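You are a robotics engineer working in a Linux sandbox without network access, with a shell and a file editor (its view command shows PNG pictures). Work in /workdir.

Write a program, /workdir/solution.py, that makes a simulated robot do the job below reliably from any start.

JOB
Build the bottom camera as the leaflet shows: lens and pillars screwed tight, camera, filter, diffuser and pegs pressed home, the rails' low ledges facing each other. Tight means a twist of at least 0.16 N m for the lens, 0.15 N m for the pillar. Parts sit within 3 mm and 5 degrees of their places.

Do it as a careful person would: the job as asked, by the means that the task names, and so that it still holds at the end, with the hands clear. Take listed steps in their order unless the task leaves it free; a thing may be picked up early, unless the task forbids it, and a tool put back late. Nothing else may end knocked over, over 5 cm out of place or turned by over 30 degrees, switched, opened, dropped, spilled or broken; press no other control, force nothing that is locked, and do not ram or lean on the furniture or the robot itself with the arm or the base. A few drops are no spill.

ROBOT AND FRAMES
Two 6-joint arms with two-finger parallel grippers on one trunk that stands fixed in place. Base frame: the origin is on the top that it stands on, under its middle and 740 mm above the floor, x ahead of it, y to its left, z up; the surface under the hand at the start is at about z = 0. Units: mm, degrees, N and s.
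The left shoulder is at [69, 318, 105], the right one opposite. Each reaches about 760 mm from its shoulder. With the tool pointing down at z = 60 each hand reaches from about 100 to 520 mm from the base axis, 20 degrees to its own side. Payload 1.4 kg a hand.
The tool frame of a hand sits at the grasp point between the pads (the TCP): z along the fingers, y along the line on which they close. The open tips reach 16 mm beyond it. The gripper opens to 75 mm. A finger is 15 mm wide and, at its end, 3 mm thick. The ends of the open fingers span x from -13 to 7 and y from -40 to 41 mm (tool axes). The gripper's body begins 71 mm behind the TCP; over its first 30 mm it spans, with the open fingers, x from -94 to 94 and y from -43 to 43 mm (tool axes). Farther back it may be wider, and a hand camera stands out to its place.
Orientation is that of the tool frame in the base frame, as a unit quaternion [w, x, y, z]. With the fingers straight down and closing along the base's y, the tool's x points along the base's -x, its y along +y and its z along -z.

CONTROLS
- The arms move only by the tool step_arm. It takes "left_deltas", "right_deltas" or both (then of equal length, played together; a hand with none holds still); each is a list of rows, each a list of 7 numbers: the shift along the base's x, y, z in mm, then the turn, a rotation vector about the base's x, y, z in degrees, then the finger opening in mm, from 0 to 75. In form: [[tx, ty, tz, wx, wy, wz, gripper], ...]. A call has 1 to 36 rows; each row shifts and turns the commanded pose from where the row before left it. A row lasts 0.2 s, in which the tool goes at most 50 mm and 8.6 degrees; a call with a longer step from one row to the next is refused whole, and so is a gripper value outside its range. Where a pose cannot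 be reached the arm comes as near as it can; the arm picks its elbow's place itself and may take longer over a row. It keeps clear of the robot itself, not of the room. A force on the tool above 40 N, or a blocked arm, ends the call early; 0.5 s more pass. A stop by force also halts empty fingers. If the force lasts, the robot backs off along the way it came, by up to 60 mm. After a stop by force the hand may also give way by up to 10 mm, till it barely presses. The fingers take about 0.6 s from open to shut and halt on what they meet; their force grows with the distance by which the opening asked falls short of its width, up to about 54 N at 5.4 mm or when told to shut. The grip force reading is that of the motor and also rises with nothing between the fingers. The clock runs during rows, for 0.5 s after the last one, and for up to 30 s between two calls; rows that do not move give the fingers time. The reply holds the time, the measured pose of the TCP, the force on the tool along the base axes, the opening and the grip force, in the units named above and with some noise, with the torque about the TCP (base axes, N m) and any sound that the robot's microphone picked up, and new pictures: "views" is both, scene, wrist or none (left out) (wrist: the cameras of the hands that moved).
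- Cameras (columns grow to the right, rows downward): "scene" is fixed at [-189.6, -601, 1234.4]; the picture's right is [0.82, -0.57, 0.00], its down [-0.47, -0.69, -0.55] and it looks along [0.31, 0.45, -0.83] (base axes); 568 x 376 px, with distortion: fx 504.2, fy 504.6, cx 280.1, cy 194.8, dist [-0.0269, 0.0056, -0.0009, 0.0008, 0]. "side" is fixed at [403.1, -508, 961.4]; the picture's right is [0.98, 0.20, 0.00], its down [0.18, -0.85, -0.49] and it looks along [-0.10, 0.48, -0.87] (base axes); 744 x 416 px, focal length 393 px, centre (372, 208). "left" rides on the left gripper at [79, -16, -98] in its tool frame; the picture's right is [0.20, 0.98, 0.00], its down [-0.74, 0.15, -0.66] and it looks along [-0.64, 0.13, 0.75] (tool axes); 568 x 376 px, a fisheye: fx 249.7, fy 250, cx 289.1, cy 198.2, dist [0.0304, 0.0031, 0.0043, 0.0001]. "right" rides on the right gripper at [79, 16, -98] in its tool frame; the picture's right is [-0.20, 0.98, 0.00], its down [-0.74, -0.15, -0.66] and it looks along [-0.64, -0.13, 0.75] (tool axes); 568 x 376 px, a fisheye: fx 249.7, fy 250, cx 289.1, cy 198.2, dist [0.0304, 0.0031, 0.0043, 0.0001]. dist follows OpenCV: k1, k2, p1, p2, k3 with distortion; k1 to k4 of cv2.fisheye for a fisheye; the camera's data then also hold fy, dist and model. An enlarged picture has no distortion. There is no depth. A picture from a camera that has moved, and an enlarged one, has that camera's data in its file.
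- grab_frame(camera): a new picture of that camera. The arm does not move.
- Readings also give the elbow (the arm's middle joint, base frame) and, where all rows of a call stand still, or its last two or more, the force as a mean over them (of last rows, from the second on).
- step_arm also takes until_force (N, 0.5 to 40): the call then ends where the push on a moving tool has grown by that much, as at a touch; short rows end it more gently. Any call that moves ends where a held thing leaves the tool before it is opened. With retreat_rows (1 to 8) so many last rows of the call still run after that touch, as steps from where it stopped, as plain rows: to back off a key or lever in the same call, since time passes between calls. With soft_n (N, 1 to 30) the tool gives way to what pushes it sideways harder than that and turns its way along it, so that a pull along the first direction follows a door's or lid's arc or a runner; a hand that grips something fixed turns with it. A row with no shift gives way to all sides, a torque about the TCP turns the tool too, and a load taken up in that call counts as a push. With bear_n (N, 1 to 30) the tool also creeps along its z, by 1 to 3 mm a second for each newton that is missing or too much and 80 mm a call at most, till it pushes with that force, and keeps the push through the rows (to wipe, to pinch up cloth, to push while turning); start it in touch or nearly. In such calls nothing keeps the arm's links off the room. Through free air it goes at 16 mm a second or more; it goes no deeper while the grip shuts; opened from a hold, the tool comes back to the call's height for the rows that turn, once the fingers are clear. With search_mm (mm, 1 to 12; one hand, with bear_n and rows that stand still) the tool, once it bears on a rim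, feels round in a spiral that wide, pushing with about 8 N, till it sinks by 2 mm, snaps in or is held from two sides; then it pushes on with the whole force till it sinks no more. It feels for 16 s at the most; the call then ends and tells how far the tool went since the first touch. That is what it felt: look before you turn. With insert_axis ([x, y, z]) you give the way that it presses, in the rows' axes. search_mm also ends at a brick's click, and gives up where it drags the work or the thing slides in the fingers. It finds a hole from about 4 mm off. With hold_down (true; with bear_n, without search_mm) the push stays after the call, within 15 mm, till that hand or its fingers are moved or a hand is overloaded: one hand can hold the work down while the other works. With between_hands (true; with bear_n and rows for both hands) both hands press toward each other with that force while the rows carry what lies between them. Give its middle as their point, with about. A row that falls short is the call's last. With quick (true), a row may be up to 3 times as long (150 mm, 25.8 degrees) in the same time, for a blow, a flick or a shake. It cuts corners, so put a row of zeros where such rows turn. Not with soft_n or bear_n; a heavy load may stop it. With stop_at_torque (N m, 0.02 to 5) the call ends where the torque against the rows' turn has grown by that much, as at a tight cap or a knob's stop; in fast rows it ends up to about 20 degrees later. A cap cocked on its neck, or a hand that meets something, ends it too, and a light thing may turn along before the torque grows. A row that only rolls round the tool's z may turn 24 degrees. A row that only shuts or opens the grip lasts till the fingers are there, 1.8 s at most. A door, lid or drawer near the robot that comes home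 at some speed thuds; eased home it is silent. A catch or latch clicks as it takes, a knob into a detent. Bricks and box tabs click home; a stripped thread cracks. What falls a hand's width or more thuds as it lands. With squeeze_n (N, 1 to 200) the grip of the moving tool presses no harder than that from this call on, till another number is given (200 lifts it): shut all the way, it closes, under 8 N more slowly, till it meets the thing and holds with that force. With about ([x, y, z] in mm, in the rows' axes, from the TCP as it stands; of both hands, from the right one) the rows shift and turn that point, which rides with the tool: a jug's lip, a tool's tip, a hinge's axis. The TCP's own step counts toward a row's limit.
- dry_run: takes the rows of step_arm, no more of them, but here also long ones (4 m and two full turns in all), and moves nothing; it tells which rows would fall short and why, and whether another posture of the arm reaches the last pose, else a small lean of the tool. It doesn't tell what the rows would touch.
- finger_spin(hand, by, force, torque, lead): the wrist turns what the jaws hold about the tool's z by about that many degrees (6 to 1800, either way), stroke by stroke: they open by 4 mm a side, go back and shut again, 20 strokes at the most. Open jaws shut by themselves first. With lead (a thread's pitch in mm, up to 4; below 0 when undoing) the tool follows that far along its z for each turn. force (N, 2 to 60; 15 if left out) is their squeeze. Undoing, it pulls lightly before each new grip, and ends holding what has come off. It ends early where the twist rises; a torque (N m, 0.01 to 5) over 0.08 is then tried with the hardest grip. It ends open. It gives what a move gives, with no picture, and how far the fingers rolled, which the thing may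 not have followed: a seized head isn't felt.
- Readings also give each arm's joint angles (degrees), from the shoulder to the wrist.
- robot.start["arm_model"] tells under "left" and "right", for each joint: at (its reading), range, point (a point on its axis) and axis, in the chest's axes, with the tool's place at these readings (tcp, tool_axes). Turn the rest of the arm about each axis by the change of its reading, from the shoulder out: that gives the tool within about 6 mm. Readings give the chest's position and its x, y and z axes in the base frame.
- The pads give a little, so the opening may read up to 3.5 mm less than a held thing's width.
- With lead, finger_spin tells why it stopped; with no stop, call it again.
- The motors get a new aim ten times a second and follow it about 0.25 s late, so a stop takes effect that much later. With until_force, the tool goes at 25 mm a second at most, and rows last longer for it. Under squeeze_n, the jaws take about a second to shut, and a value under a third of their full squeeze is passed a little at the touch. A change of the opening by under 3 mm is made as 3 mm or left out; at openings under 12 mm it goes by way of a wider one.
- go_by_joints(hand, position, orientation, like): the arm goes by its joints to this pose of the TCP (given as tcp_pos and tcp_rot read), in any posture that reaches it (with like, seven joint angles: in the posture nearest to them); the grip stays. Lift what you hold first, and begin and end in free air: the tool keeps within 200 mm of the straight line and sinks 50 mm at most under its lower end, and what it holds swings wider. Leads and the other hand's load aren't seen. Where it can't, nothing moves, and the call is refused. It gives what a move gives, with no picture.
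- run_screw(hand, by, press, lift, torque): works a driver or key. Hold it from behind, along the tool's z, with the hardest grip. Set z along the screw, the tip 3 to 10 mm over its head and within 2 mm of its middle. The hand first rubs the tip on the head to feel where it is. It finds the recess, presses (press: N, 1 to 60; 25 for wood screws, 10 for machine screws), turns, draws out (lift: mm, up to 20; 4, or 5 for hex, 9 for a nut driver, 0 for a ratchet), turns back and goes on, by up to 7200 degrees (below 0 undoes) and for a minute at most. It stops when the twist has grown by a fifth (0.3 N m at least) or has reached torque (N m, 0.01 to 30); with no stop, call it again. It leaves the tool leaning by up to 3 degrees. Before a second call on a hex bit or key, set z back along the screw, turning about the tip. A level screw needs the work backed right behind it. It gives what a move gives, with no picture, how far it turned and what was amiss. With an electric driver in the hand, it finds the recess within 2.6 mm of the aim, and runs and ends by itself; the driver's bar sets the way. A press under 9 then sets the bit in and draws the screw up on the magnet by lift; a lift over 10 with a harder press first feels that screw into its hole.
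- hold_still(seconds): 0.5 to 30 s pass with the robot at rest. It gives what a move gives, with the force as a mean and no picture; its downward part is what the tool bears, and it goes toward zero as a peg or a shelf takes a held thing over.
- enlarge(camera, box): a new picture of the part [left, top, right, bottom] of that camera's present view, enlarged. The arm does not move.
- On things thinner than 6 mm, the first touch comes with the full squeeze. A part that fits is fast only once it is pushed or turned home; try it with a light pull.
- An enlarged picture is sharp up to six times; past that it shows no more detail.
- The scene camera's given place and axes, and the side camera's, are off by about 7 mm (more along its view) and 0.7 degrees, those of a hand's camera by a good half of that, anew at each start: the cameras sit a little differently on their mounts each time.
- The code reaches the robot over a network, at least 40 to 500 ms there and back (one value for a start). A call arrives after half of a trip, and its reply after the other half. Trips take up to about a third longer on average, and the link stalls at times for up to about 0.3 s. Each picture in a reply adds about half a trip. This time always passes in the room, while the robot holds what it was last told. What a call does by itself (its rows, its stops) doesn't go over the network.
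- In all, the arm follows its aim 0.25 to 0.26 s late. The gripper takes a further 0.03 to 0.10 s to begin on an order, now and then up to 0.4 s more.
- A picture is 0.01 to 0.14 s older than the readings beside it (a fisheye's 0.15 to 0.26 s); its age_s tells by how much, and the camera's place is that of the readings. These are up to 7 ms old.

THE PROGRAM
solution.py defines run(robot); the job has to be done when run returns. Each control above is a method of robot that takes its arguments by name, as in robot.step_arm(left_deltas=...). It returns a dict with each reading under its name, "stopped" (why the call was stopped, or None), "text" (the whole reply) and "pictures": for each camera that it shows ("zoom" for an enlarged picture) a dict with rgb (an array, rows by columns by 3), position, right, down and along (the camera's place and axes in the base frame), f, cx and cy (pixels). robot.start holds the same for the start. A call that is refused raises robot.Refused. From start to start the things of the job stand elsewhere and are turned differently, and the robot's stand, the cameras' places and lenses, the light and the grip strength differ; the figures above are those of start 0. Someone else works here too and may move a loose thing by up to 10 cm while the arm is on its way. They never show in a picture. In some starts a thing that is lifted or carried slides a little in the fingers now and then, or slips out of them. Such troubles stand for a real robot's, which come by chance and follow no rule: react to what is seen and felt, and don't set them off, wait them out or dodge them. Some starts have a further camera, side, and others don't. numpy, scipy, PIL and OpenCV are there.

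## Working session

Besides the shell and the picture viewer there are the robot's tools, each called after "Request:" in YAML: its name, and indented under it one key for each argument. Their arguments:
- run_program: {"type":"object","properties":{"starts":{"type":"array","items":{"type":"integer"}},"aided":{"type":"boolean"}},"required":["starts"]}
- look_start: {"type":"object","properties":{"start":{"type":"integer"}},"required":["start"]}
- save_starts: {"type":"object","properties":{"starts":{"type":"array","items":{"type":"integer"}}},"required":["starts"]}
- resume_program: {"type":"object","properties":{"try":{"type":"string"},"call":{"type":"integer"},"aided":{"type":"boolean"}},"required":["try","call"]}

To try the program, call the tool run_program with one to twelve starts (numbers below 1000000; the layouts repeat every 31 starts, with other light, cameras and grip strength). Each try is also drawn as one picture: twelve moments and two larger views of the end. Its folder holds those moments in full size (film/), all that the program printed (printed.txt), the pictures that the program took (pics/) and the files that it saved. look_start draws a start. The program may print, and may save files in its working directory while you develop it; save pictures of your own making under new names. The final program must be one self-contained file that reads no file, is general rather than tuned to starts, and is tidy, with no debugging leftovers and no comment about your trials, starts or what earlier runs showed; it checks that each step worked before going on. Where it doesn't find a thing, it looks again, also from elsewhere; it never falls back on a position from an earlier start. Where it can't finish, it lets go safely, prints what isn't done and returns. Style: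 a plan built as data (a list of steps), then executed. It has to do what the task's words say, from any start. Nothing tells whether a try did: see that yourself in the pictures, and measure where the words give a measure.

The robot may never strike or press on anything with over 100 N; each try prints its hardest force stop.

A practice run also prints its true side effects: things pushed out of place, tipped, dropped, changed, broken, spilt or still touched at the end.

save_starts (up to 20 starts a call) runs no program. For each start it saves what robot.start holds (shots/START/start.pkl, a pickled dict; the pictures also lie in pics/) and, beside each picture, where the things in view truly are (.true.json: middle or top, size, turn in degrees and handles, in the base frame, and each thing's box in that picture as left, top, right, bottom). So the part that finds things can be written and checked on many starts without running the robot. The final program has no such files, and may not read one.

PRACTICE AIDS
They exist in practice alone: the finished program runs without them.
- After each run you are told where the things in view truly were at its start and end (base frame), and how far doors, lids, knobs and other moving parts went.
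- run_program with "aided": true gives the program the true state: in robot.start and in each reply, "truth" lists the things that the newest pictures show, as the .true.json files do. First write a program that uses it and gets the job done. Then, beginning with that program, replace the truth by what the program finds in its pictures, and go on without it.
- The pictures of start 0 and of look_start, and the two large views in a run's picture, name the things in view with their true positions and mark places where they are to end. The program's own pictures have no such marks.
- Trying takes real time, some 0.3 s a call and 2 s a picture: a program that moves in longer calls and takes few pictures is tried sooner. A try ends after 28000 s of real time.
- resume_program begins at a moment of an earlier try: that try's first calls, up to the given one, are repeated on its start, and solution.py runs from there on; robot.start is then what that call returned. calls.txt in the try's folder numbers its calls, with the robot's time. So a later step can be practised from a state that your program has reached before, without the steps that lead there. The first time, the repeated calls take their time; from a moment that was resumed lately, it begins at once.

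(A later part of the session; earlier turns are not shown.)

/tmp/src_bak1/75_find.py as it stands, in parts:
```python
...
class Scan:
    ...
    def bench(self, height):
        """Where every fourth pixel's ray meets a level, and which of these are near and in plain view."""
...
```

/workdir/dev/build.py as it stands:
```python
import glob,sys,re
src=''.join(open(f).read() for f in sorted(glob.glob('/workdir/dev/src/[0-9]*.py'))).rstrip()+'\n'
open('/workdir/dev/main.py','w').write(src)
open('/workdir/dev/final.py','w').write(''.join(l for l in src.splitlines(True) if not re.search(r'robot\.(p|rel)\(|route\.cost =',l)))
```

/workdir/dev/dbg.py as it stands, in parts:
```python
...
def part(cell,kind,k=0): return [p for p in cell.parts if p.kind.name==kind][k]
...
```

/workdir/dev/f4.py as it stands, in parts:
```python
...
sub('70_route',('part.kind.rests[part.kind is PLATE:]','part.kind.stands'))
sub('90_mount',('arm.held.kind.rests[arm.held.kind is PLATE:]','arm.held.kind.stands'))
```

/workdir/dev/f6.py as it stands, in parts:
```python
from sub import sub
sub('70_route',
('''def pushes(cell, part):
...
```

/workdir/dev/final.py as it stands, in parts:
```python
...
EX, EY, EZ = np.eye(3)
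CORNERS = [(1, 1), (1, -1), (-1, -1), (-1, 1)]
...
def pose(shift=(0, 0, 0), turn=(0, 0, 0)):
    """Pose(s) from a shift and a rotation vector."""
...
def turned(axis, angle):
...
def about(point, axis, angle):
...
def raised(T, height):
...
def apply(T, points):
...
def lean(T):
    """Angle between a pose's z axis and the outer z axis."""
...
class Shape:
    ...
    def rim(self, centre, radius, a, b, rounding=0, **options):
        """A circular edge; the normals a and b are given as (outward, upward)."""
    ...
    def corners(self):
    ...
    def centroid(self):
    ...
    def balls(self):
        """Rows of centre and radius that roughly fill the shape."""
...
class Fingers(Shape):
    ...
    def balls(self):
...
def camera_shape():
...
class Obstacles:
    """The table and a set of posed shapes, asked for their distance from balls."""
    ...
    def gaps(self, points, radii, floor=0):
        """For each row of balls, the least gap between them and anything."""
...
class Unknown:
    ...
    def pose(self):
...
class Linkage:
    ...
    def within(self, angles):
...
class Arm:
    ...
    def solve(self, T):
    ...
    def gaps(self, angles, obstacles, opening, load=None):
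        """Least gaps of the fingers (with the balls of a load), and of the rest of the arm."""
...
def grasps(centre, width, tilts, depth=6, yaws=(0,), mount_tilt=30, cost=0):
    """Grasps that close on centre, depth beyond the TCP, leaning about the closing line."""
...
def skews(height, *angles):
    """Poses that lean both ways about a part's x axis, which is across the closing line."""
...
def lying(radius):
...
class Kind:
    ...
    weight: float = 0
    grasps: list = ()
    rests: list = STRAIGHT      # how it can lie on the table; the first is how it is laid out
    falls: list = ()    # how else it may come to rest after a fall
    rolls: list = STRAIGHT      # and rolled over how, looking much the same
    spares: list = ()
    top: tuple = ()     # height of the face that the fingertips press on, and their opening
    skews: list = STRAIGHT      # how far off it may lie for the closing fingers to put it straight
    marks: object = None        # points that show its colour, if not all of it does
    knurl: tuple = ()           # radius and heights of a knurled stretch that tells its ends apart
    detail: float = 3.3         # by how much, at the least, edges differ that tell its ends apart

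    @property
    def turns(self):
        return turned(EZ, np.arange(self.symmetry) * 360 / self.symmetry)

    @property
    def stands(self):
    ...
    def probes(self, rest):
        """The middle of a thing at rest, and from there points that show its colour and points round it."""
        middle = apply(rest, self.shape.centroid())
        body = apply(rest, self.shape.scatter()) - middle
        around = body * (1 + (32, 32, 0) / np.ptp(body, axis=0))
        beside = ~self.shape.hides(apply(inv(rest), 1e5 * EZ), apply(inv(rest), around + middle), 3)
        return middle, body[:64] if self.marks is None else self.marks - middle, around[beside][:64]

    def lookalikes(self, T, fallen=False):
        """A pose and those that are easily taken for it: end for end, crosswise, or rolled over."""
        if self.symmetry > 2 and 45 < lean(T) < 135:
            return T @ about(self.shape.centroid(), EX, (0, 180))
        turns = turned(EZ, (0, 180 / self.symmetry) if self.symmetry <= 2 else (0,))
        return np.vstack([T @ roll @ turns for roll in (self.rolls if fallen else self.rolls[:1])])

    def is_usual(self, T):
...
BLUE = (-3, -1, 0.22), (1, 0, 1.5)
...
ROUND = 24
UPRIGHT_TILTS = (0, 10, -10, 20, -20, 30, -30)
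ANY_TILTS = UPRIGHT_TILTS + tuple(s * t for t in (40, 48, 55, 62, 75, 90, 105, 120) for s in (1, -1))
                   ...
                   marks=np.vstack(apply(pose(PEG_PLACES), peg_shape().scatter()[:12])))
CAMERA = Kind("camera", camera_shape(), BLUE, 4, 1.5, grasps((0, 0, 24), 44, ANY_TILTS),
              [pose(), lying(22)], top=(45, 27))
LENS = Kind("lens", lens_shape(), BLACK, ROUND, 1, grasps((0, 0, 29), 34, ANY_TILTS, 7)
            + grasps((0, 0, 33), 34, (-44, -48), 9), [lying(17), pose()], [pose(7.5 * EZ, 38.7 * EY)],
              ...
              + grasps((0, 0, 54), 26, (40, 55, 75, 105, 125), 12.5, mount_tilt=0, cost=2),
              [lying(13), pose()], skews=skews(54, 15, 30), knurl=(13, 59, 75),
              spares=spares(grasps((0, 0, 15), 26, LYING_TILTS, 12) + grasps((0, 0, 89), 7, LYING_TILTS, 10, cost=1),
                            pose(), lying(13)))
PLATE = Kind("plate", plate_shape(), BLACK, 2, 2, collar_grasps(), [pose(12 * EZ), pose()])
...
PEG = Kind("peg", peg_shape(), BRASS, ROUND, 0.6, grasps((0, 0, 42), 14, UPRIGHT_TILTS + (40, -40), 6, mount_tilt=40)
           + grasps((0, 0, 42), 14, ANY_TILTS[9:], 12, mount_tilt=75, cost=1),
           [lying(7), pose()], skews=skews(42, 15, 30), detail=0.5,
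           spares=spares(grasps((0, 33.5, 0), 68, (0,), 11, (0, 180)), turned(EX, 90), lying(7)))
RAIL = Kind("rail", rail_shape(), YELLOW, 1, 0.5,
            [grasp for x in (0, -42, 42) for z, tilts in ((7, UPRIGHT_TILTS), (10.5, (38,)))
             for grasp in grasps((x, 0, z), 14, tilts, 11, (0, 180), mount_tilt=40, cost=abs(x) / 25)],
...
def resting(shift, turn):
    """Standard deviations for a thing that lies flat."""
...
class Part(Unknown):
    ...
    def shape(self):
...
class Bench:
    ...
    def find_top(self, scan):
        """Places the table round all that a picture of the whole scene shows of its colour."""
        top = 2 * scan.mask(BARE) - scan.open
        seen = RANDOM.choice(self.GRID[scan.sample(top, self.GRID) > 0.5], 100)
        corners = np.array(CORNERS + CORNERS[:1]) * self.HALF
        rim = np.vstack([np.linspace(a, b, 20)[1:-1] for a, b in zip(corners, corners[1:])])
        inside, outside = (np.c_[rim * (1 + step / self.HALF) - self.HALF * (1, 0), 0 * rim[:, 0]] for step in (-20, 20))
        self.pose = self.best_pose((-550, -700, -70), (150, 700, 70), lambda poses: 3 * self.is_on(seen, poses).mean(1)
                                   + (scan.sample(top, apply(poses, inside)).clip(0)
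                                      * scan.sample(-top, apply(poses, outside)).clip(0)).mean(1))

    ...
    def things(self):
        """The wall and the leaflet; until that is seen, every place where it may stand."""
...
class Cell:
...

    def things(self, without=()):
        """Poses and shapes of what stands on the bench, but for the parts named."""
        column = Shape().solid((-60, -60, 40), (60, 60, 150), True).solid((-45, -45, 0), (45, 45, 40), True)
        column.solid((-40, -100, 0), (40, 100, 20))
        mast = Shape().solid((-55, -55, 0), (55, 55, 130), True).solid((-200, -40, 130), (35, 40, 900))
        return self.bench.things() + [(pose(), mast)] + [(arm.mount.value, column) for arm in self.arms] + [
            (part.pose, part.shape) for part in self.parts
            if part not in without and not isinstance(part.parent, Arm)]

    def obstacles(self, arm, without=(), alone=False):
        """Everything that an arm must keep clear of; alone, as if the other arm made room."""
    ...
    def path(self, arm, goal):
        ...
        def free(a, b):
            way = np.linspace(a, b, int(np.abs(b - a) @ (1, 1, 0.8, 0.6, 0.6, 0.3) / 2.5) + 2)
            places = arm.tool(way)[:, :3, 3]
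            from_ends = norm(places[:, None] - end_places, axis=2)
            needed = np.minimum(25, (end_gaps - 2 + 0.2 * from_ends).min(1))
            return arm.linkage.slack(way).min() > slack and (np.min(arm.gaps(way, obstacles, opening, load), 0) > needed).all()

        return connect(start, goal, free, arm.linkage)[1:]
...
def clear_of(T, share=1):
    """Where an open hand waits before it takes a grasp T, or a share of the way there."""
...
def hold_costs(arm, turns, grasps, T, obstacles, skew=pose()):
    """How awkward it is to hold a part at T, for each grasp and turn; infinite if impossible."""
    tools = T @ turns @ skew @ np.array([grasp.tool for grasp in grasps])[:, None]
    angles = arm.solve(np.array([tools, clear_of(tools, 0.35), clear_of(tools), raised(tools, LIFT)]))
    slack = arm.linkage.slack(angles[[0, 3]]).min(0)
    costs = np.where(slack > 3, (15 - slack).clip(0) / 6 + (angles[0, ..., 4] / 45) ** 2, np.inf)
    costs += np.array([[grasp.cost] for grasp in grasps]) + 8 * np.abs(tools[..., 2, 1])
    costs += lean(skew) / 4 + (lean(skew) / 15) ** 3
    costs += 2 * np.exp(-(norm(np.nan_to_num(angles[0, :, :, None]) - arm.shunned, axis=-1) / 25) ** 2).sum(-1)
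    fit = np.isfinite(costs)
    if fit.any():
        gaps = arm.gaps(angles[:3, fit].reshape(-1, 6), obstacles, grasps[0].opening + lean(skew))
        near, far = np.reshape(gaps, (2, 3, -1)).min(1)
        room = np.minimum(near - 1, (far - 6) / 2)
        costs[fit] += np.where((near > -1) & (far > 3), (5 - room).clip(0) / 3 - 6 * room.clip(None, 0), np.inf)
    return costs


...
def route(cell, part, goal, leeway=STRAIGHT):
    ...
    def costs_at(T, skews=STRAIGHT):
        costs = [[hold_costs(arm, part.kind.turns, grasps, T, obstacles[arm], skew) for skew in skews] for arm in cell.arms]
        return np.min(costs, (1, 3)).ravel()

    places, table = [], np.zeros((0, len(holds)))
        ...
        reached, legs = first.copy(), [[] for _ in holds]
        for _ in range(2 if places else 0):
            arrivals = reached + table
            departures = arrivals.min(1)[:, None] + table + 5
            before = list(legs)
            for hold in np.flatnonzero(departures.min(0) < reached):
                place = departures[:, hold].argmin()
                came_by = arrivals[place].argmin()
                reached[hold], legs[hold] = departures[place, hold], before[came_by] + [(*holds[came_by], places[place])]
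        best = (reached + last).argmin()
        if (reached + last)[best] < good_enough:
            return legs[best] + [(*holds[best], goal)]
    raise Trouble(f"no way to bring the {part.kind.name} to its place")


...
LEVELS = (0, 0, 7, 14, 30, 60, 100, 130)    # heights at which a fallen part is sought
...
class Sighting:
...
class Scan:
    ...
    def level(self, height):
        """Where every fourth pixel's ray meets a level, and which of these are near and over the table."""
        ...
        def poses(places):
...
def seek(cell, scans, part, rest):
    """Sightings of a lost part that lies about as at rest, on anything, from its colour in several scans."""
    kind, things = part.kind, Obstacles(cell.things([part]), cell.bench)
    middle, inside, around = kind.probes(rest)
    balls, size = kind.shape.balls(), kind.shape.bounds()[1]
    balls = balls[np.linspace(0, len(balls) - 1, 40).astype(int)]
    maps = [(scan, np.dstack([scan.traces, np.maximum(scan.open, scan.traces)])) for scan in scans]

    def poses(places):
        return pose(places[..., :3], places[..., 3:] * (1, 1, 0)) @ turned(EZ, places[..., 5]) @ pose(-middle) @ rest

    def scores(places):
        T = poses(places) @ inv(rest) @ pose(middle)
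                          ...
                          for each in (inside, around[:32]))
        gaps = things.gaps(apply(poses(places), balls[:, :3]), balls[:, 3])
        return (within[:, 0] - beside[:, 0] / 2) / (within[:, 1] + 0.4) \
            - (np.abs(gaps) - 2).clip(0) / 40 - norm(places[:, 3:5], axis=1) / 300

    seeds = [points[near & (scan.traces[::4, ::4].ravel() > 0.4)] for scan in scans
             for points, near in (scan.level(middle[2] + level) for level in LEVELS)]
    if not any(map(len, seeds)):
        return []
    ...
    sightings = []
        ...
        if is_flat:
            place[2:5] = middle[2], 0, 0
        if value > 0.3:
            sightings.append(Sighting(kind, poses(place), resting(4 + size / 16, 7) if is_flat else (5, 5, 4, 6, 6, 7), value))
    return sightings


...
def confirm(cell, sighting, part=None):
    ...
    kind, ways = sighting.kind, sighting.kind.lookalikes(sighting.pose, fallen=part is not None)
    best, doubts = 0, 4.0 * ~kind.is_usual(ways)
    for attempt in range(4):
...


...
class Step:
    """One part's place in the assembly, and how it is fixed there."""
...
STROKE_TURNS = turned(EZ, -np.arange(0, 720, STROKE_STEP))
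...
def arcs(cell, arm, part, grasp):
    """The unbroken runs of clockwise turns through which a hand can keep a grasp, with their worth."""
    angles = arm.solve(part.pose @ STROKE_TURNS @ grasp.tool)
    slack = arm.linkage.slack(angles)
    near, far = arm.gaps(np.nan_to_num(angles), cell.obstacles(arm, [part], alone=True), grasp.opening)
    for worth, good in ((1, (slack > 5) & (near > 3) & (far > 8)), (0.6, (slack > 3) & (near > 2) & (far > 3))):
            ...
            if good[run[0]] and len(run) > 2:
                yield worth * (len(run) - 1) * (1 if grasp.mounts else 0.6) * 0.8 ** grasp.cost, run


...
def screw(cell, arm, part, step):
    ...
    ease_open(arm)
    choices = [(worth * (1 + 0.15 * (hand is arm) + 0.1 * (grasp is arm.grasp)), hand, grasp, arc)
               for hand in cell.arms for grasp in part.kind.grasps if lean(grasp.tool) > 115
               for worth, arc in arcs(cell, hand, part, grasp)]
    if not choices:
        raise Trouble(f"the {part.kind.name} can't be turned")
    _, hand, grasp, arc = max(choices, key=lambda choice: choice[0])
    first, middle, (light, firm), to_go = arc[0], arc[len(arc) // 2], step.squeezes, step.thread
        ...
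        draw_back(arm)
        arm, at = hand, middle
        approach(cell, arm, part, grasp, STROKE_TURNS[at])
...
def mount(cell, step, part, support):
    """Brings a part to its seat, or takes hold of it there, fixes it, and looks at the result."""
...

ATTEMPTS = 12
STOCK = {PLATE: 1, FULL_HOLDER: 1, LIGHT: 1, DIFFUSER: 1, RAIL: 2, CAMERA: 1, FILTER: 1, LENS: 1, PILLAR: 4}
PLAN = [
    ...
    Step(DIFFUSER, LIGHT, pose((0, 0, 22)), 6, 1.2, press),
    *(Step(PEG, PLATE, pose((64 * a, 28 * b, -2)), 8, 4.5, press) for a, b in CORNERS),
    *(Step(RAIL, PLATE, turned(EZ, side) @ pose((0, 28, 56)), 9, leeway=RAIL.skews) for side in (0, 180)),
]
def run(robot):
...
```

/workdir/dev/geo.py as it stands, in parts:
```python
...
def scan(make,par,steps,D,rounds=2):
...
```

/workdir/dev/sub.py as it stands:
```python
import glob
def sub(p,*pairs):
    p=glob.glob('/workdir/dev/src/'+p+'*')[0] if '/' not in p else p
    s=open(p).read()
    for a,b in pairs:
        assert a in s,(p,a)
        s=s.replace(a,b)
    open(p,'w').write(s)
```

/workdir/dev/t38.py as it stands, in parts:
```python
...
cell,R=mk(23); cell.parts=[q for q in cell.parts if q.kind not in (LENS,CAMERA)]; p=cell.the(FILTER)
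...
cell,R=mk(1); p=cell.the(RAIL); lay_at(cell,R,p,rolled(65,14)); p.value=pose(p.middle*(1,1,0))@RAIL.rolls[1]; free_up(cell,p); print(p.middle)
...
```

View /workdir/pics/m.png

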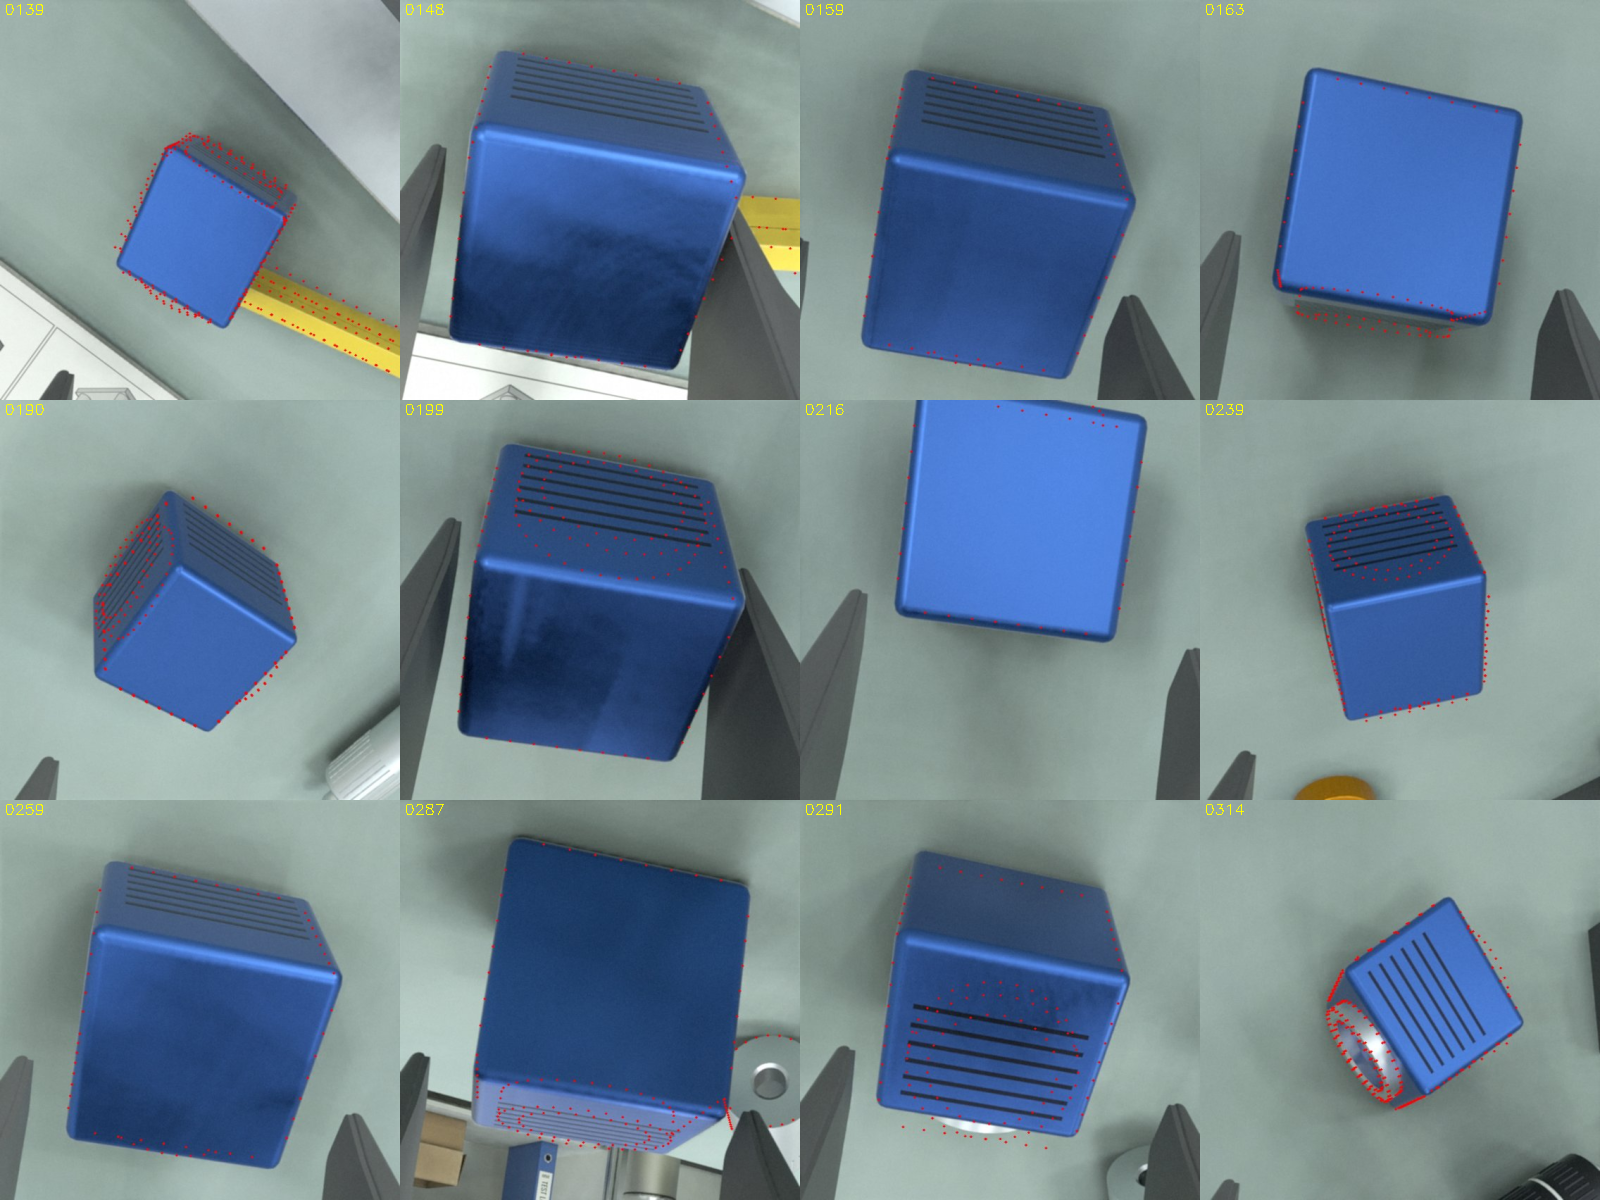

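```bash
cd /workdir/runs; f() { sed -n "$2" 042_start$1/log.txt | grep -v "obs \(plate\|peg\|ring\|diff\|rail\|lens\|filt\|camera\)" | cut -c1-230; echo; }; f 17 '1340,1400p'; f 18 '1685,1730p'; grep -E "^(10(49|5[0-3])) " 042_start18/texts.txt | cut -c1-400; cat ../dev/t37.py
```

```text
[825 1843]       miss [ 0.97  1.   -0.57 -0.15  0.09 -0.21] sag [-0.19  0.28 -0.24  0.07 -0.07 -0.32]
[825 1843]     510.0 pillar [195, 36, 63] yaw 82 tilt 0 z [16, 109] base [192, -54, 13] yaw 125 tilt 0 z [0, 26]
[827 1854]    STROKE 31 0.09 [-0.4 -3.   2.7] 0
[831 1864]      obs pillar OK  q0.61 v1.0 s1 [ 0.05 -0.71  0.83  0.08 -0.04  0.  ] 0.76s
[831 1864]      obs base OK  q1.00 v0.1 s1 [ 0.16 -0.18 -0.49 -0.05 -0.02  0.11] 0.13s
[831 1864]       miss [ 0.95  1.41 -0.91 -0.09  0.11 -0.25] sag [-0.19  0.28 -0.24  0.07 -0.07 -0.32]
[833 1867]      obs pillar OK  q0.57 v1.0 s1 [-0.28  0.27  0.13  0.1  -0.01  0.01] 1.32s
[833 1867]      obs base OK  q0.82 v0.1 s1 [-0.35 -0.03 -0.16 -0.04  0.19 -0.05] 0.06s
[833 1867]       miss [ 1.66  0.43 -0.2   0.02 -0.16  0.07] sag [-0.24  0.21 -0.16  0.02 -0.14 -0.49]
[835 1871]      obs pillar OK  q0.58 v1.0 s0 [ 0.11 -0.07 -0.03  0.05 -0.08 -0.01] 0.83s
[835 1871]      obs base OK  q0.94 v0.1 s1 [-0.16 -0.05 -0.27 -0.01  0.11 -0.06] 0.06s
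[835 1871]       miss [0.85 0.14 0.78 0.01 0.3  0.05] sag [-0.32  0.26 -0.26  0.16 -0.01 -0.61]
[835 1871]     277.5 pillar [195, 36, 62] yaw -149 tilt 0 z [15, 108] base [192, -54, 13] yaw 125 tilt 0 z [0, 26]
[837 1882]    STROKE 31 0.12 [ 0.2 -3.8  5.1] 0
[841 1892]      obs pillar OK  q0.61 v1.0 s1 [-0.05 -0.64  0.78  0.01  0.05  0.  ] 0.84s
[841 1892]      obs base OK  q1.00 v0.1 s1 [ 0.19 -0.17 -0.46 -0.06 -0.03  0.11] 0.07s
[841 1892]       miss [ 0.87 -0.13  0.25 -0.   -0.17 -0.39] sag [-0.32  0.26 -0.26  0.16 -0.01 -0.61]
[841 1892]     45.0 pillar [195, 36, 61] yaw -21 tilt 0 z [14, 107] base [192, -54, 13] yaw 125 tilt 0 z [0, 26]
[843 1898]    STROKE 8 0.28 [-2.2  3.3  0.8] 0
[847 1902]      obs pillar OK  q0.60 v1.0 s7 [-2.14  0.89  0.45 -0.35  0.23 -0.  ] 0.75s
[847 1902]      obs base OK  q0.56 v0.1 s10 [-1.08 -0.87 -0.26 -0.03  0.09 -0.6 ] 0.08s
[847 1902]       miss [ 0.05  0.92  1.77  0.19 -0.19  0.74] sag [-0.32  0.26 -0.26  0.16 -0.01 -0.61]
[847 1902]     -15.0 pillar [195, 36, 61] yaw -71 tilt 0 z [14, 107] base [192, -54, 13] yaw 125 tilt 0 z [0, 26]
[849 1908]    STROKE 8 0.32 [ 2.2 -2.7  7.7] 0
[854 1914]      obs pillar OK  q0.73 v1.0 s2 [-0.99  1.06  1.62 -0.56  0.28  0.  ] 0.42s
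[854 1914]      obs base OK  q0.70 v0.2 s18 [ 1.32 -2.59  1.47 -0.13 -0.36 -0.33] 1.00s
[854 1914]    REL END [  3.05  -0.35  -0.28   0.03   0.05 165.  ] pillar [195, 36, 61] yaw -71 tilt 0 z [14, 107]
[854 1914] TROUBLE the pillar doesn't sit in its place
[862 1925]      obs pillar OK  q0.72 v1.0 s10 [ 2.07 -1.97  0.87 -0.35  0.09  0.02] 0.90s
[862 1925]      obs base BAD q0.49 v0.3 s0 [ 0.05  0.04 -0.18  0.06 -0.15  0.02] 0.07s
[865 1930]      obs pillar OK  q0.60 v1.0 s4 [ 2.13 -0.91 -0.01 -0.14 -0.07  0.11] 0.87s
[865 1930]      obs base BAD q0.59 v0.3 s2 [ 0.16  0.62  0.83  0.2  -0.06 -0.36] 0.07s
[865 1930]      obs pillar BAD q0.42 v0.3 s2 [-0.43  0.84  0.12  0.06  0.01 -0.23] 0.07s
[869 1937]      obs pillar OK  q0.55 v1.0 s1 [ 1.87 -0.61  1.18  0.18  0.14 -0.  ] 1.84s
[869 1937]       miss [ 0.23  0.65 11.63 -0.05  0.3  -0.09] sag [0. 0. 0. 0. 0. 0.]
[871 1941]      obs pillar OK  q0.57 v1.0 s4 [-0.12  0.07  1.06  0.42  0.21 -0.01] 1.07s
[871 1941]       miss [ 0.99  1.34 -1.8  -0.03  0.03  0.12] sag [ 0.01  0.25 -0.01 -0.07  0.   -0.04]
[871 1941]       miss [ 4.32  2.48 28.88 -0.03  0.03  0.12] sag [ 0.01  0.25 -0.01 -0.07  0.   -0.04]
[873 1945]      obs pillar OK  q0.67 v0.9 s1 [-0.93 -0.58 -1.56  1.47 -1.57 -0.01] 1.41s
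[873 1945]       miss [ 3.36  2.53  2.15 -1.47  1.69  0.15] sag [ 0.03  0.35 -0.14  0.01 -0.   -0.03]
[875 1948]      obs pillar OK  q0.67 v0.9 s0 [ 0.03 -0.29 -0.39 -0.17 -0.09 -0.19] 0.88s
[875 1948]       miss [ 0.36  1.16  0.3  -0.09  0.08  0.33] sag [ 0.09  0.3  -0.06 -0.1   0.01  0.07]
[878 1953]    ARC left 10 31
[880 1961]      obs pillar OK  q0.64 v1.0 s4 [ 2.63 -0.78  0.98 -2.37  2.58  0.04] 0.78s
[880 1961]      obs base OK  q0.89 v0.1 s1 [ 0.26  0.31  0.27  0.14 -0.04  0.27] 0.72s
[880 1961]      obs pillar OK  q0.63 v0.4 s2 [-0.69  0.95  0.19  0.35  0.02  0.08] 0.05s
[880 1961]       miss [-4.05 -1.24 -1.41  2.63 -2.21 -0.35] sag [ 0.09  0.3  -0.06 -0.1   0.01  0.07]
[882 1965]      obs pillar OK  q0.70 v1.0 s2 [-0.64 -1.22  1.46  1.59 -1.73 -0.01] 1.30s
[882 1965]      obs base OK  q0.94 v0.1 s3 [-0.75 -0.33 -0.49 -0.02  0.18 -0.23] 0.22s
[882 1965]      obs pillar BAD q0.26 v0.4 s1 [-0.29  0.14 -0.04 -0.22 -0.01  0.21] 0.06s
[882 1965]       miss [ 3.47  3.07 -3.16 -1.46  1.87  0.41] sag [ 0.07  0.38  0.05 -0.22  0.03  0.14]
[884 1969]      obs pillar OK  q0.67 v1.0 s0 [-0.09  0.11  0.09  0.1  -0.03 -0.09] 0.74s
[884 1969]      obs base OK  q1.00 v0.1 s1 [-0.13 -0.04 -0.14  0.05  0.1  -0.24] 0.07s
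[884 1969]      obs pillar BAD q0.21 v0.4 s0 [-0.13 -0.07 -0.09 -0.08  0.02  0.06] 0.06s
[884 1969]       miss [ 1.09  0.74 -1.18  0.12  0.1   0.21] sag [ 0.03  0.37  0.18 -0.31  0.    0.02]
[884 1969]     1440 pillar [195, 36, 61] yaw -71 tilt 0 z [14, 107] base [192, -54, 13] yaw 125 tilt 0 z [0, 26]
[886 1980]    STROKE 30 0.39 [-0.8  0.8  2.7] 0
[890 1987]      obs pillar OK  q0.67 v1.0 s11 [ 0.95  1.49 -3.02 -0.55 -0.14 -1.11] 0.62s
[890 1987]      obs base OK  q0.74 v0.2 s12 [ 1.3  -0.12  1.59  0.1  -0.4   0.44] 0.07s

[1038 2468]       miss [-0.47 -0.76 -1.07  0.18  0.37  0.2 ] sag [-0.53  0.67  0.01  0.01 -0.    0.04]
[1038 2468]     390.0 pillar [377, -22, 62] yaw 150 tilt 0 z [16, 109] base [323, 50, 13] yaw -90 tilt 0 z [0, 26]
[1040 2478]    STROKE 28 0.07 [2.2 0.1 1.2] 0
[1044 2488]      obs pillar OK  q0.62 v1.0 s5 [-0.11  1.26  1.75  0.1  -0.07  0.01] 0.78s
[1044 2488]      obs base OK  q0.72 v0.2 s5 [-0.69  0.26 -0.69 -0.19  0.04  0.63] 0.07s
[1044 2488]       miss [-2.93 -0.47 -2.65  0.39  0.41 -0.38] sag [-0.53  0.67  0.01  0.01 -0.    0.04]
[1046 2491]      obs pillar OK  q0.58 v1.0 s3 [ 0.44 -0.6   0.61 -0.01 -0.12  0.  ] 0.08s
[1046 2491]      obs base OK  q0.76 v0.2 s4 [ 0.42  0.57 -0.15 -0.17  0.04 -0.19] 0.07s
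[1046 2491]       miss [-1.23  0.26  0.07  0.12  0.24  0.25] sag [-0.59  0.76 -0.16  0.18  0.08 -0.06]
[1046 2491]     180.0 pillar [377, -22, 61] yaw -60 tilt 0 z [15, 108] base [323, 50, 13] yaw -90 tilt 0 z [0, 26]
[1048 2501]    STROKE 26 0.36 [-3.4  3.9  0.3] 0
[1052 2506]    TEXT step_arm stopped in row 8 (left hand): the force on the tool passed its limit at 40 N (the readings are from after the stop); the commanded pose is now the measured one
[1052 2506] TROUBLE the arm was stopped: stopped in row 8 (left hand): the force on the tool passed its limit at 40 N (the readings are from after the stop); the commanded pose is now the measured one
[1061 2524]      obs pillar OK  q0.74 v1.0 s3 [ 1.93 -0.86  1.1   0.25 -0.12 -0.15] 0.44s
[1064 2529]      obs pillar OK  q0.74 v1.0 s2 [-0.77 -0.22  0.89 -0.13  0.53  0.01] 0.61s
[1064 2529]      obs base BAD q0.49 v0.3 s5 [ 0.25 -1.07  0.39 -0.18 -0.1   0.47] 0.04s
[1068 2540]      obs pillar OK  q0.69 v1.0 s5 [ 0.93 -2.21 -0.19 -0.71 -0.12 -0.01] 0.53s
[1068 2540]       miss [-0.94  1.82 13.96  0.23 -0.02 -0.36] sag [0. 0. 0. 0. 0. 0.]
[1070 2543]      obs pillar OK  q0.71 v1.0 s4 [ 0.85 -0.77  0.53 -0.33 -0.22 -0.02] 0.68s
[1070 2543]       miss [ 2.04 -0.63 -3.16 -0.24  0.15 -0.23] sag [ 0.17  0.51 -0.31  0.05  0.2  -0.04]
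[1070 2543]       miss [-4.55  0.86 26.64 -0.24  0.15 -0.23] sag [ 0.17  0.51 -0.31  0.05  0.2  -0.04]
[1072 2547]      obs pillar OK  q0.65 v1.0 s3 [ 0.58 -0.82  0.41 -0.35 -0.05 -0.01] 0.79s
[1072 2547]       miss [-1.71 -0.14 -3.22 -0.15 -0.   -0.07] sag [ 0.06  0.49  0.05 -0.15  0.3  -0.16]
[1074 2550]      obs pillar OK  q0.68 v1.0 s2 [ 0.38  0.1   0.16 -0.1   0.14 -0.01] 0.74s
[1074 2550]       miss [-0.38 -1.88 -0.5  -0.06  0.12  0.11] sag [ 0.15  0.45  0.15 -0.12  0.23 -0.04]
[1076 2554]      obs pillar OK  q0.67 v1.0 s1 [-0.08 -0.41 -0.25 -0.17  0.17  0.01] 0.60s
[1076 2554]       miss [ 0.55  0.57  2.33  0.19 -0.47 -0.18] sag [ 0.1   0.36  0.05 -0.06  0.36 -0.2 ]
[1079 2559]    ARC right 10 30
[1084 2568]      obs pillar OK  q0.76 v1.0 s3 [ 0.62 -1.65 -0.21 -0.05  0.05 -0.02] 0.40s
[1084 2568]       miss [-1.75 -1.42 14.86  0.11 -0.04 -0.14] sag [0. 0. 0. 0. 0. 0.]
[1086 2571]      obs pillar OK  q0.70 v1.0 s4 [-0.49  0.97  0.05  0.05 -0.16 -0.02] 0.73s
[1086 2571]       miss [ 1.09  1.01 -0.39  0.26 -0.08  0.06] sag [-0.05  0.14 -0.25 -0.01 -0.12 -0.02]
[1086 2571]       miss [-1.67 -1.24 30.29  0.26 -0.08  0.06] sag [-0.05  0.14 -0.25 -0.01 -0.12 -0.02]
[1088 2575]      obs pillar OK  q0.69 v1.0 s1 [ 0.62 -0.03  0.23  0.04 -0.25 -0.01] 0.83s
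[1088 2575]       miss [-2.75  0.86 -2.25 -0.09  0.25  0.19] sag [-0.19  0.03  0.14 -0.14 -0.13 -0.06]
[1090 2579]      obs pillar OK  q0.67 v1.0 s1 [ 0.09  0.32 -0.04 -0.02 -0.13 -0.01] 0.67s
[1090 2579]       miss [ 1.58  0.12  0.74  0.43 -0.23 -0.27] sag [-0.1   0.01  0.12 -0.23 -0.22 -0.  ]
[1092 2584]      obs pillar OK  q0.73 v1.0 s4 [-0.89  0.19 -0.49 -0.19  0.85  0.04] 0.74s
[1092 2584]      obs base OK  q0.45 v0.3 s6 [-0.21 -1.15 -0.31 -0.41 -0.04  0.81] 0.07s

1049 step_arm {'left_deltas': (1, [-0.0, 2.6, 0.8, 1.1, -0.1, 1.7])} [] ('l', [48.0, 40.9, 0.0, 55.5, 80.1, 78.7, -82.8], [1.0, -0.2, -0.1], [-0.19, -0.29, 0.21], 25.2)
1050 step_arm {'left_deltas': (3, [0.0, 0.0, 0.0, 0.0, 0.0, -0.0]), 'squeeze_n': 200} [] ('l', [48.1, 40.9, 0.0, 55.5, 80.8, 78.7, -82.8], [0.5, 0.4, 0.1], [-0.01, -0.06, 0.05], 39.3)
1051 step_arm {'left_deltas': (3, [0.0, 0.0, 0.0, 0.0, 0.0, -0.0]), 'squeeze_n': 200} [] ('l', [48.1, 40.9, 0.0, 55.5, 80.8, 78.7, -82.8], [0.3, 0.1, -0.7], [-0.01, -0.02, 0.02], 39.3)
1052 step_arm {'left_deltas': (8, [18.0, -2.8, 29.0, -2.0, -2.0, 1.1])} ['stopped in row 8 (left hand): the force on the tool passed its limit at 40 N (the readings are from after the stop); the commanded pose is now the measured one'] ('l', [47.3, 42.7, 0.0, 47.6, 83.8, 78.4, -78.5], [3.0, -3.6, 1.2], [-0.03, -0.04, 0.07], 39.3)
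1053 step_arm {'left_deltas': (2, [-0.3, 2.1, -12.2, 1.1, 1.8, -0.3])} [] ('l', [47.2, 42.7, 0.0, 48.3, 83.7, 78.2, -79.2], [-6.4, 5.8, -3.6], [-0.03, -0.08, 0.05], 39.3)
from sv import *
class P:
    Refused=KeyError
    def p(s,*a): print(*a)
def test(run,ck,calls,mid,yaw):
    d=f'/workdir/runs/{run}/'; L=[l.split() for l in open(d+'calls.txt') if l[0].isdigit()]
    pc=[int(l[0]) for l in L if l[3] in('enlarge','grab_frame')]; F=[f for f in sorted(glob.glob(d+'pics/*.png')) if '000_' not in f]; assert len(pc)==len(F),(len(pc),len(F))
    side={}; 
    for l in open(d+'texts.txt'):
        m=re.match(r'(\d+) (\w+) (.*)',l)
        if m and m[2]=='enlarge': side[int(m[1])]='right' if 'right' in m[3] else 'left'
    R=P(); cell=load(R,run+'/'+ck+'.pkl'); p=min([q for q in cell.parts if q.kind is RAIL],key=lambda q:norm(q.middle-mid)); it=iter(calls*3)
    def visit(*a,**k):
        n=next(it); arm=cell.arms[side[n]=='right']; f=F[pc.index(n)]; pic=json.load(open(f[:-3]+'json')); pic['rgb']=cv2.imread(f)[:,:,::-1].copy()
        def picture(*a):
            v=View(pic); arm.moved_to(v.read_pose@inv(arm.read_camera)); return v
        arm.picture=picture; return arm
    cell.visit=visit; t0=time.process_time()
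    r=confirm(cell,Sighting(RAIL,pose((*mid[:2],0),(0,0,yaw)),resting(9,7),.5),p); print(r and (r.middle,lean(r.pose),r.pose[:3,1]),time.process_time()-t0)
test('036_start10','d141',[137,139,141,135],(453,-280,7),-85)
test('036_start10','d171',[156,158,160,162],(449,-336,7),-86)
test('036_start10','d171',[167,169,171,162],(445,-336,7),94)
test('036_start4','c0',[141,143,148,150],(469,-158,7),-93)
test('036_start4','c0',[92,92,92,92],(484,-177,7),np.degrees(np.arctan2(*[q for q in load(P(),'036_start4/c0.pkl').parts if q.kind is RAIL][0].pose[1::-1,0])))
```

```bash
cd /workdir/dev; cp -r src src_batchA; cat > e50.py <<'EOF'
from sub import sub
sub('5_parts',
('''    marks: object = None        # points that show its colour, if not all of it does
''','''    marks: object = None        # points that show its colour as it stands, if not all of it does
'''),
('''        return middle, body[:64] if self.marks is None else self.marks - middle, around[beside][:64]
''','''        inside = body[:64] if self.marks is None or lean(rest) > 45 else self.marks - middle
        return middle, inside, around[beside][:64]
'''),
('''        if self.symmetry > 2 and 45 < lean(T) < 135:
            return T @ about(self.shape.centroid(), EX, (0, 180))
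        turns = turned(EZ, (0, 180 / self.symmetry) if self.symmetry <= 2 else (0,))
        return np.vstack([T @ roll @ turns for roll in (self.rolls if fallen else self.rolls[:1])])
''','''        if self.symmetry == ROUND and 45 < lean(T) < 135:
            return T @ about(self.shape.centroid(), EX, (0, 180))
        turns = turned(EZ, (0, 180 / self.symmetry) if self.symmetry <= 2 else (0,))
        ways = np.vstack([T @ roll @ turns for roll in (self.rolls if fallen else self.rolls[:1])])
        lowest = apply(ways, self.shape.corners())[..., 2].min(1)
        return raised(ways, lowest[0] - lowest)
'''),
('''CAMERA = Kind("camera", camera_shape(), BLUE, 4, 1.5, grasps((0, 0, 24), 44, ANY_TILTS),
              [pose(), lying(22)], top=(45, 27))
''','''CAMERA = Kind("camera", camera_shape(), BLUE, 4, 1.5, grasps((0, 0, 24), 44, ANY_TILTS + (135, -135, 150, -150)),
              [pose(), lying(22), pose(45 * EZ, 180 * EX)], top=(45, 27),
              rolls=[*about(20 * EZ, EX, (0, 90, 180, 270)), *about(20 * EZ, EY, (90, 270))])
'''),
('''              [lying(13), pose()], skews=skews(54, 15, 30), knurl=(13, 59, 75),
''','''              [lying(13), pose()], skews=skews(54, 15, 30), knurl=(13, 59, 75),
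              marks=apply(turned(EZ, range(0, 360, 20)), np.array([(6.5, 0, 80), (10, 0, 80)])).reshape(-1, 3),
'''),
("((7, UPRIGHT_TILTS), (10.5, (38,)))","((8, UPRIGHT_TILTS), (11.5, (38,)))"),
)
sub('6_world',
('''    def things(self, without=()):
        """Poses and shapes of what stands on the bench, but for the parts named."""
''','''    def things(self, without=()):
        """Poses and shapes of all that is in the way, but for the parts named."""
        return self.bench.things() + self.props(without)

    def props(self, without):
        """Poses and shapes of the things that something can rest on."""
'''),
('''        return self.bench.things() + [(pose(), mast)] + [(arm.mount.value, column) for arm in self.arms] + [
''','''        return [(pose(), mast)] + [(arm.mount.value, column) for arm in self.arms] + [
'''),
('''        inside, outside = (np.c_[rim * (1 + step / self.HALF) - self.HALF * (1, 0), 0 * rim[:, 0]] for step in (-20, 20))
''','''        inside, outside = (np.c_[rim * (1 + step / self.HALF) - self.HALF * (1, 0), 0 * rim[:, 0]]
                           for step in (-20, 20))
'''),
('''            return arm.linkage.slack(way).min() > slack and (np.min(arm.gaps(way, obstacles, opening, load), 0) > needed).all()
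''','''            return arm.linkage.slack(way).min() > slack \\
                and (np.minimum(*arm.gaps(way, obstacles, opening, load)) > needed).all()
'''),
)
sub('75_find',
('''    kind, things = part.kind, Obstacles(cell.things([part]), cell.bench)
    middle, inside, around = kind.probes(rest)
''','''    kind = part.kind
    props, walls = Obstacles(cell.props([part]), cell.bench), Obstacles(cell.bench.things(), cell.bench)
    middle, inside, around = kind.probes(rest)
'''),
('''        gaps = things.gaps(apply(poses(places), balls[:, :3]), balls[:, 3])
        return (within[:, 0] - beside[:, 0] / 2) / (within[:, 1] + 0.4) \\
            - (np.abs(gaps) - 2).clip(0) / 40 - norm(places[:, 3:5], axis=1) / 300

    seeds = [points[near & (scan.traces[::4, ::4].ravel() > 0.4)] for scan in scans
             for points, near in (scan.level(middle[2] + level) for level in LEVELS)]
''','''        body = apply(poses(places), balls[:, :3]), balls[:, 3]
        unsupported = np.maximum(np.abs(props.gaps(*body)), -walls.gaps(*body))
        return (within[:, 0] - beside[:, 0] / 2) / (within[:, 1] + 0.4) \\
            - (unsupported - 2).clip(0) / 40 - norm(places[:, 3:5], axis=1) / 300

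    above = inside[:, 2].mean()
    seeds = [points[near & (scan.traces[::4, ::4].ravel() > 0.4)] - above * EZ for scan in scans
             for points, near in (scan.level(middle[2] + above + level) for level in LEVELS)]
'''),
('''        if value > 0.3:
            sightings.append(Sighting(kind, poses(place), resting(4 + size / 16, 7) if is_flat else (5, 5, 4, 6, 6, 7), value))
''','''        if value > 0.3:
            sigma = resting(4 + size / 16, 7) if is_flat else (5, 5, 4, 6, 6, 7)
            sightings.append(Sighting(kind, poses(place), sigma, value))
'''),
("4.0 * ~kind.is_usual(ways)","8.0 * ~kind.is_usual(ways)"),
)
sub('70_route',
('''    slack = arm.linkage.slack(angles[[0, 3]]).min(0)
    costs = np.where(slack > 3, (15 - slack).clip(0) / 6 + (angles[0, ..., 4] / 45) ** 2, np.inf)
''','''    slack = arm.linkage.slack(angles[[0, 3]]).min(0)
    costs = np.where(slack > 3, (15 - slack).clip(0) / 6 + (angles[0, ..., 4] / 45) ** 2, np.inf)
    costs += 3 * (angles[2, ..., 2] + 19).clip(0)      # the elbow mustn't stretch on the way in
'''),
('''        costs = [[hold_costs(arm, part.kind.turns, grasps, T, obstacles[arm], skew) for skew in skews] for arm in cell.arms]
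        return np.min(costs, (1, 3)).ravel()
''','''        return np.min([[hold_costs(arm, part.kind.turns, grasps, T, obstacles[arm], skew) for skew in skews]
                       for arm in cell.arms], (1, 3)).ravel()
'''),
('''                reached[hold], legs[hold] = departures[place, hold], before[came_by] + [(*holds[came_by], places[place])]
''','''                reached[hold] = departures[place, hold]
                legs[hold] = before[came_by] + [(*holds[came_by], places[place])]
'''),
)
sub('90_mount',
('''    """The unbroken runs of clockwise turns through which a hand can keep a grasp, with their worth."""
    angles = arm.solve(part.pose @ STROKE_TURNS @ grasp.tool)
    slack = arm.linkage.slack(angles)
''','''    """The unbroken runs of clockwise turns through which a hand can keep a grasp.

    Each comes with its worth, and with the turn at which the hand best comes down on the part."""
    tools = part.pose @ STROKE_TURNS @ grasp.tool
    angles = arm.solve(tools)
    slack, slack_above = arm.linkage.slack(angles), arm.linkage.slack(arm.solve(clear_of(tools)))
'''),
('''                yield worth * (len(run) - 1) * (1 if grasp.mounts else 0.6) * 0.8 ** grasp.cost, run
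''','''                entry = run[np.argmax(slack_above[run].clip(None, 4) - np.abs(run - run.mean()) / 10)]
                ease = (1 if grasp.mounts else 0.6) * (1 if grasp is arm.grasp or slack_above[entry] > -1 else 0.3)
                yield worth * (len(run) - 1) * ease * 0.8 ** grasp.cost, run, entry
'''),
('''    choices = [(worth * (1 + 0.15 * (hand is arm) + 0.1 * (grasp is arm.grasp)), hand, grasp, arc)
''','''    choices = [(worth * (1 + 0.15 * (hand is arm) + 0.1 * (grasp is arm.grasp)), hand, grasp, arc, entry)
'''),
("for worth, arc in arcs(cell, hand, part, grasp)]","for worth, arc, entry in arcs(cell, hand, part, grasp)]"),
("_, hand, grasp, arc = max(","_, hand, grasp, arc, entry = max("),
("arm, at = hand, middle","arm, at = hand, entry"),
("ATTEMPTS = 12","ATTEMPTS = 16"),
('''    *(Step(PEG, PLATE, pose((64 * a, 28 * b, -2)), 8, 4.5, press) for a, b in CORNERS),
''','''    *(Step(PEG, PLATE, pose((64 * a, 28 * b, -2)), 8, 4.5, press, leeway=PEG_LEAN) for a, b in CORNERS),
'''),
('''STOCK = {''','''PEG_LEAN = [turned(EY, 1)]      # pushed home in the fingers, a peg tips back by this much
STOCK = {'''),
)
EOF
python e50.py && python build.py && python names.py final.py; awk 'length>120' final.py; cat t2.py; cat t38.py | head -60
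```

```text
unused {'righting_grasps', 'run'}
unused methods []
long []
from sv import *
import time
class FR:
    Refused=KeyError
    def p(s,*a): pass
def world(s):
    d=pickle.load(open(f'/workdir/shots/{s}/start.pkl','rb')); R=FR(); R.start=d; cell=Cell(R); T=alltruth(s); B=cell.bench; B.find_top(Scan(cell))
    for t in T:
        K=KINDS[t['name']]; P=truepose(t)
        cell.add(K,P,resting(1,1))
    B.leaflet=B.pose@pose((-200,0,0)); cell.wary=False; B.bare=B.is_on(B.GRID)
    return cell
if __name__=='__main__':
  for s in map(int,sys.argv[1:]):
    cell=world(s); done=[]; out=[]; t0=time.process_time()
    for step in PLAN:
        sup=part(cell,step.on.name); c=[p for p in cell.parts if p.kind is step.kind and p not in done]
        if not c: continue
        p=min(c,key=lambda part: min(hold_costs(arm, part.kind.turns, part.kind.grasps, part.pose, cell.obstacles(arm, [part], alone=True)).min() for arm in cell.arms))
        done.append(p)
        try: legs=route(cell,p,sup.pose@step.place,step.leeway); o='%d:%.0f'%(len(legs),route.cost)
        except Trouble: 
            ob={a:cell.obstacles(a,[p],alone=True) for a in cell.arms}
            o='FAIL(%s%s)'%tuple('+-'[not any(np.isfinite(hold_costs(a,p.kind.turns,p.kind.grasps,T,ob[a],k)[[bool(m) or g.mounts for g in p.kind.grasps]]).any() for a in cell.arms for k in K)] for T,m,K in ((p.pose,1,p.kind.skews),(sup.pose@step.place,0,step.leeway)))
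        p.reset(step.place,resting(1,1),sup)
        if step.thread: o+='a%d/%d'%max([(w,7.5*len(a)-7.5,180-lean(g.tool)) for h in cell.arms for g in p.kind.grasps if lean(g.tool)>115 for w,a in arcs(cell,h,p,g)],default=(0,0,0))[1:]
        out.append(step.kind.name[:3]+o)
    print(s,round(time.process_time()-t0),*out,flush=True)
from t28 import *
# kinematic smoke test of the handling code with a perfect robot and no pictures
class Fake:
    Refused=KeyError
    def __init__(s,cell,start): s.cell=cell; s.start=start; s.r=dict(start); s.r['text']=''; s.r['stopped']=None; s.T={a.side:a.read_pose() for a in cell.arms}; s.n=0
    def p(s,*a):
        if 'miss' not in a[0]: print(s.n,*a)
    def out(s,h,g=None):
        T=s.T[h]; x,y,z,w=Rotation.from_matrix(T[:3,:3]).as_quat(); s.r[h+'_tcp_pos']=T[:3,3]; s.r[h+'_tcp_rot']=[w,x,y,z]; s.n+=1
        a=s.cell.arms[h=='right']
        if g is not None: s.r[h+'_grip_width']=g if g or not a.grasp else a.grasp.width
        return dict(s.r)
    def step_arm(s,**k):
        h='left' if 'left_deltas' in k else 'right'
        for r in k[h+'_deltas']: s.T[h]=nudged(s.T[h],np.array(r[:6]))
        return s.out(h,r[6])
    def go_by_joints(s,hand,**k): return s.out(hand)
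Arm.DEAD_BAND=Arm.DEAD_BAND*.05; Arm.STIFFNESS=Arm.STIFFNESS*100
Cell.look=lambda *a,**k: .8
def mk(s):
    cell=full_world(s); R=Fake(cell,cell.robot.start); cell.robot=R
    for a in cell.arms: a.robot=R; a.follow([np.array([a.angles[0],105,-82,0,0,0])])
    return cell,R
cell,R=mk(23); cell.parts=[q for q in cell.parts if q.kind not in (LENS,CAMERA)]; p=cell.the(FILTER)
main.locate=lambda cell,p: print('locate',p.middle,lean(p.pose))
free_up(cell,p); print('free',p.middle)
cell,R=mk(1); p=cell.the(RAIL); lay_at(cell,R,p,rolled(65,14)); p.value=pose(p.middle*(1,1,0))@RAIL.rolls[1]; free_up(cell,p); print(p.middle)
p=cell.the(PEG); lay_at(cell,R,p,PEG.rests[0]); _,a,g=best_hold(cell,p,PEG.spares); pick(cell,a,p,g); free_up(cell,p); print(p.middle)
p=cell.the(LENS); print(p.middle,best_hold(cell,p,LENS.grasps,LENS.skews)[0],[(q.kind.name,q.middle.round()) for q in cell.parts if norm(q.middle-p.middle)<150]); print([hold_costs(a,LENS.turns,LENS.grasps,pose((300,0,0))@LENS.falls[0],cell.obstacles(a,cell.parts,alone=True)).min(1) for a in cell.arms],LENS.falls); lay_at(cell,R,p,LENS.falls[0]); print(route(cell,p,goal_of(cell,LENS)[0]) and route.cost)
lay_at(cell,R,p,LENS.rolls[1]);  print(route(cell,p,goal_of(cell,LENS)[0]) and route.cost)
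p=cell.the(PILLAR); _,a,g=best_hold(cell,p,PILLAR.grasps); pick(cell,a,p,g); recover(cell); let_go(cell); print([a.held for a in cell.arms])
```

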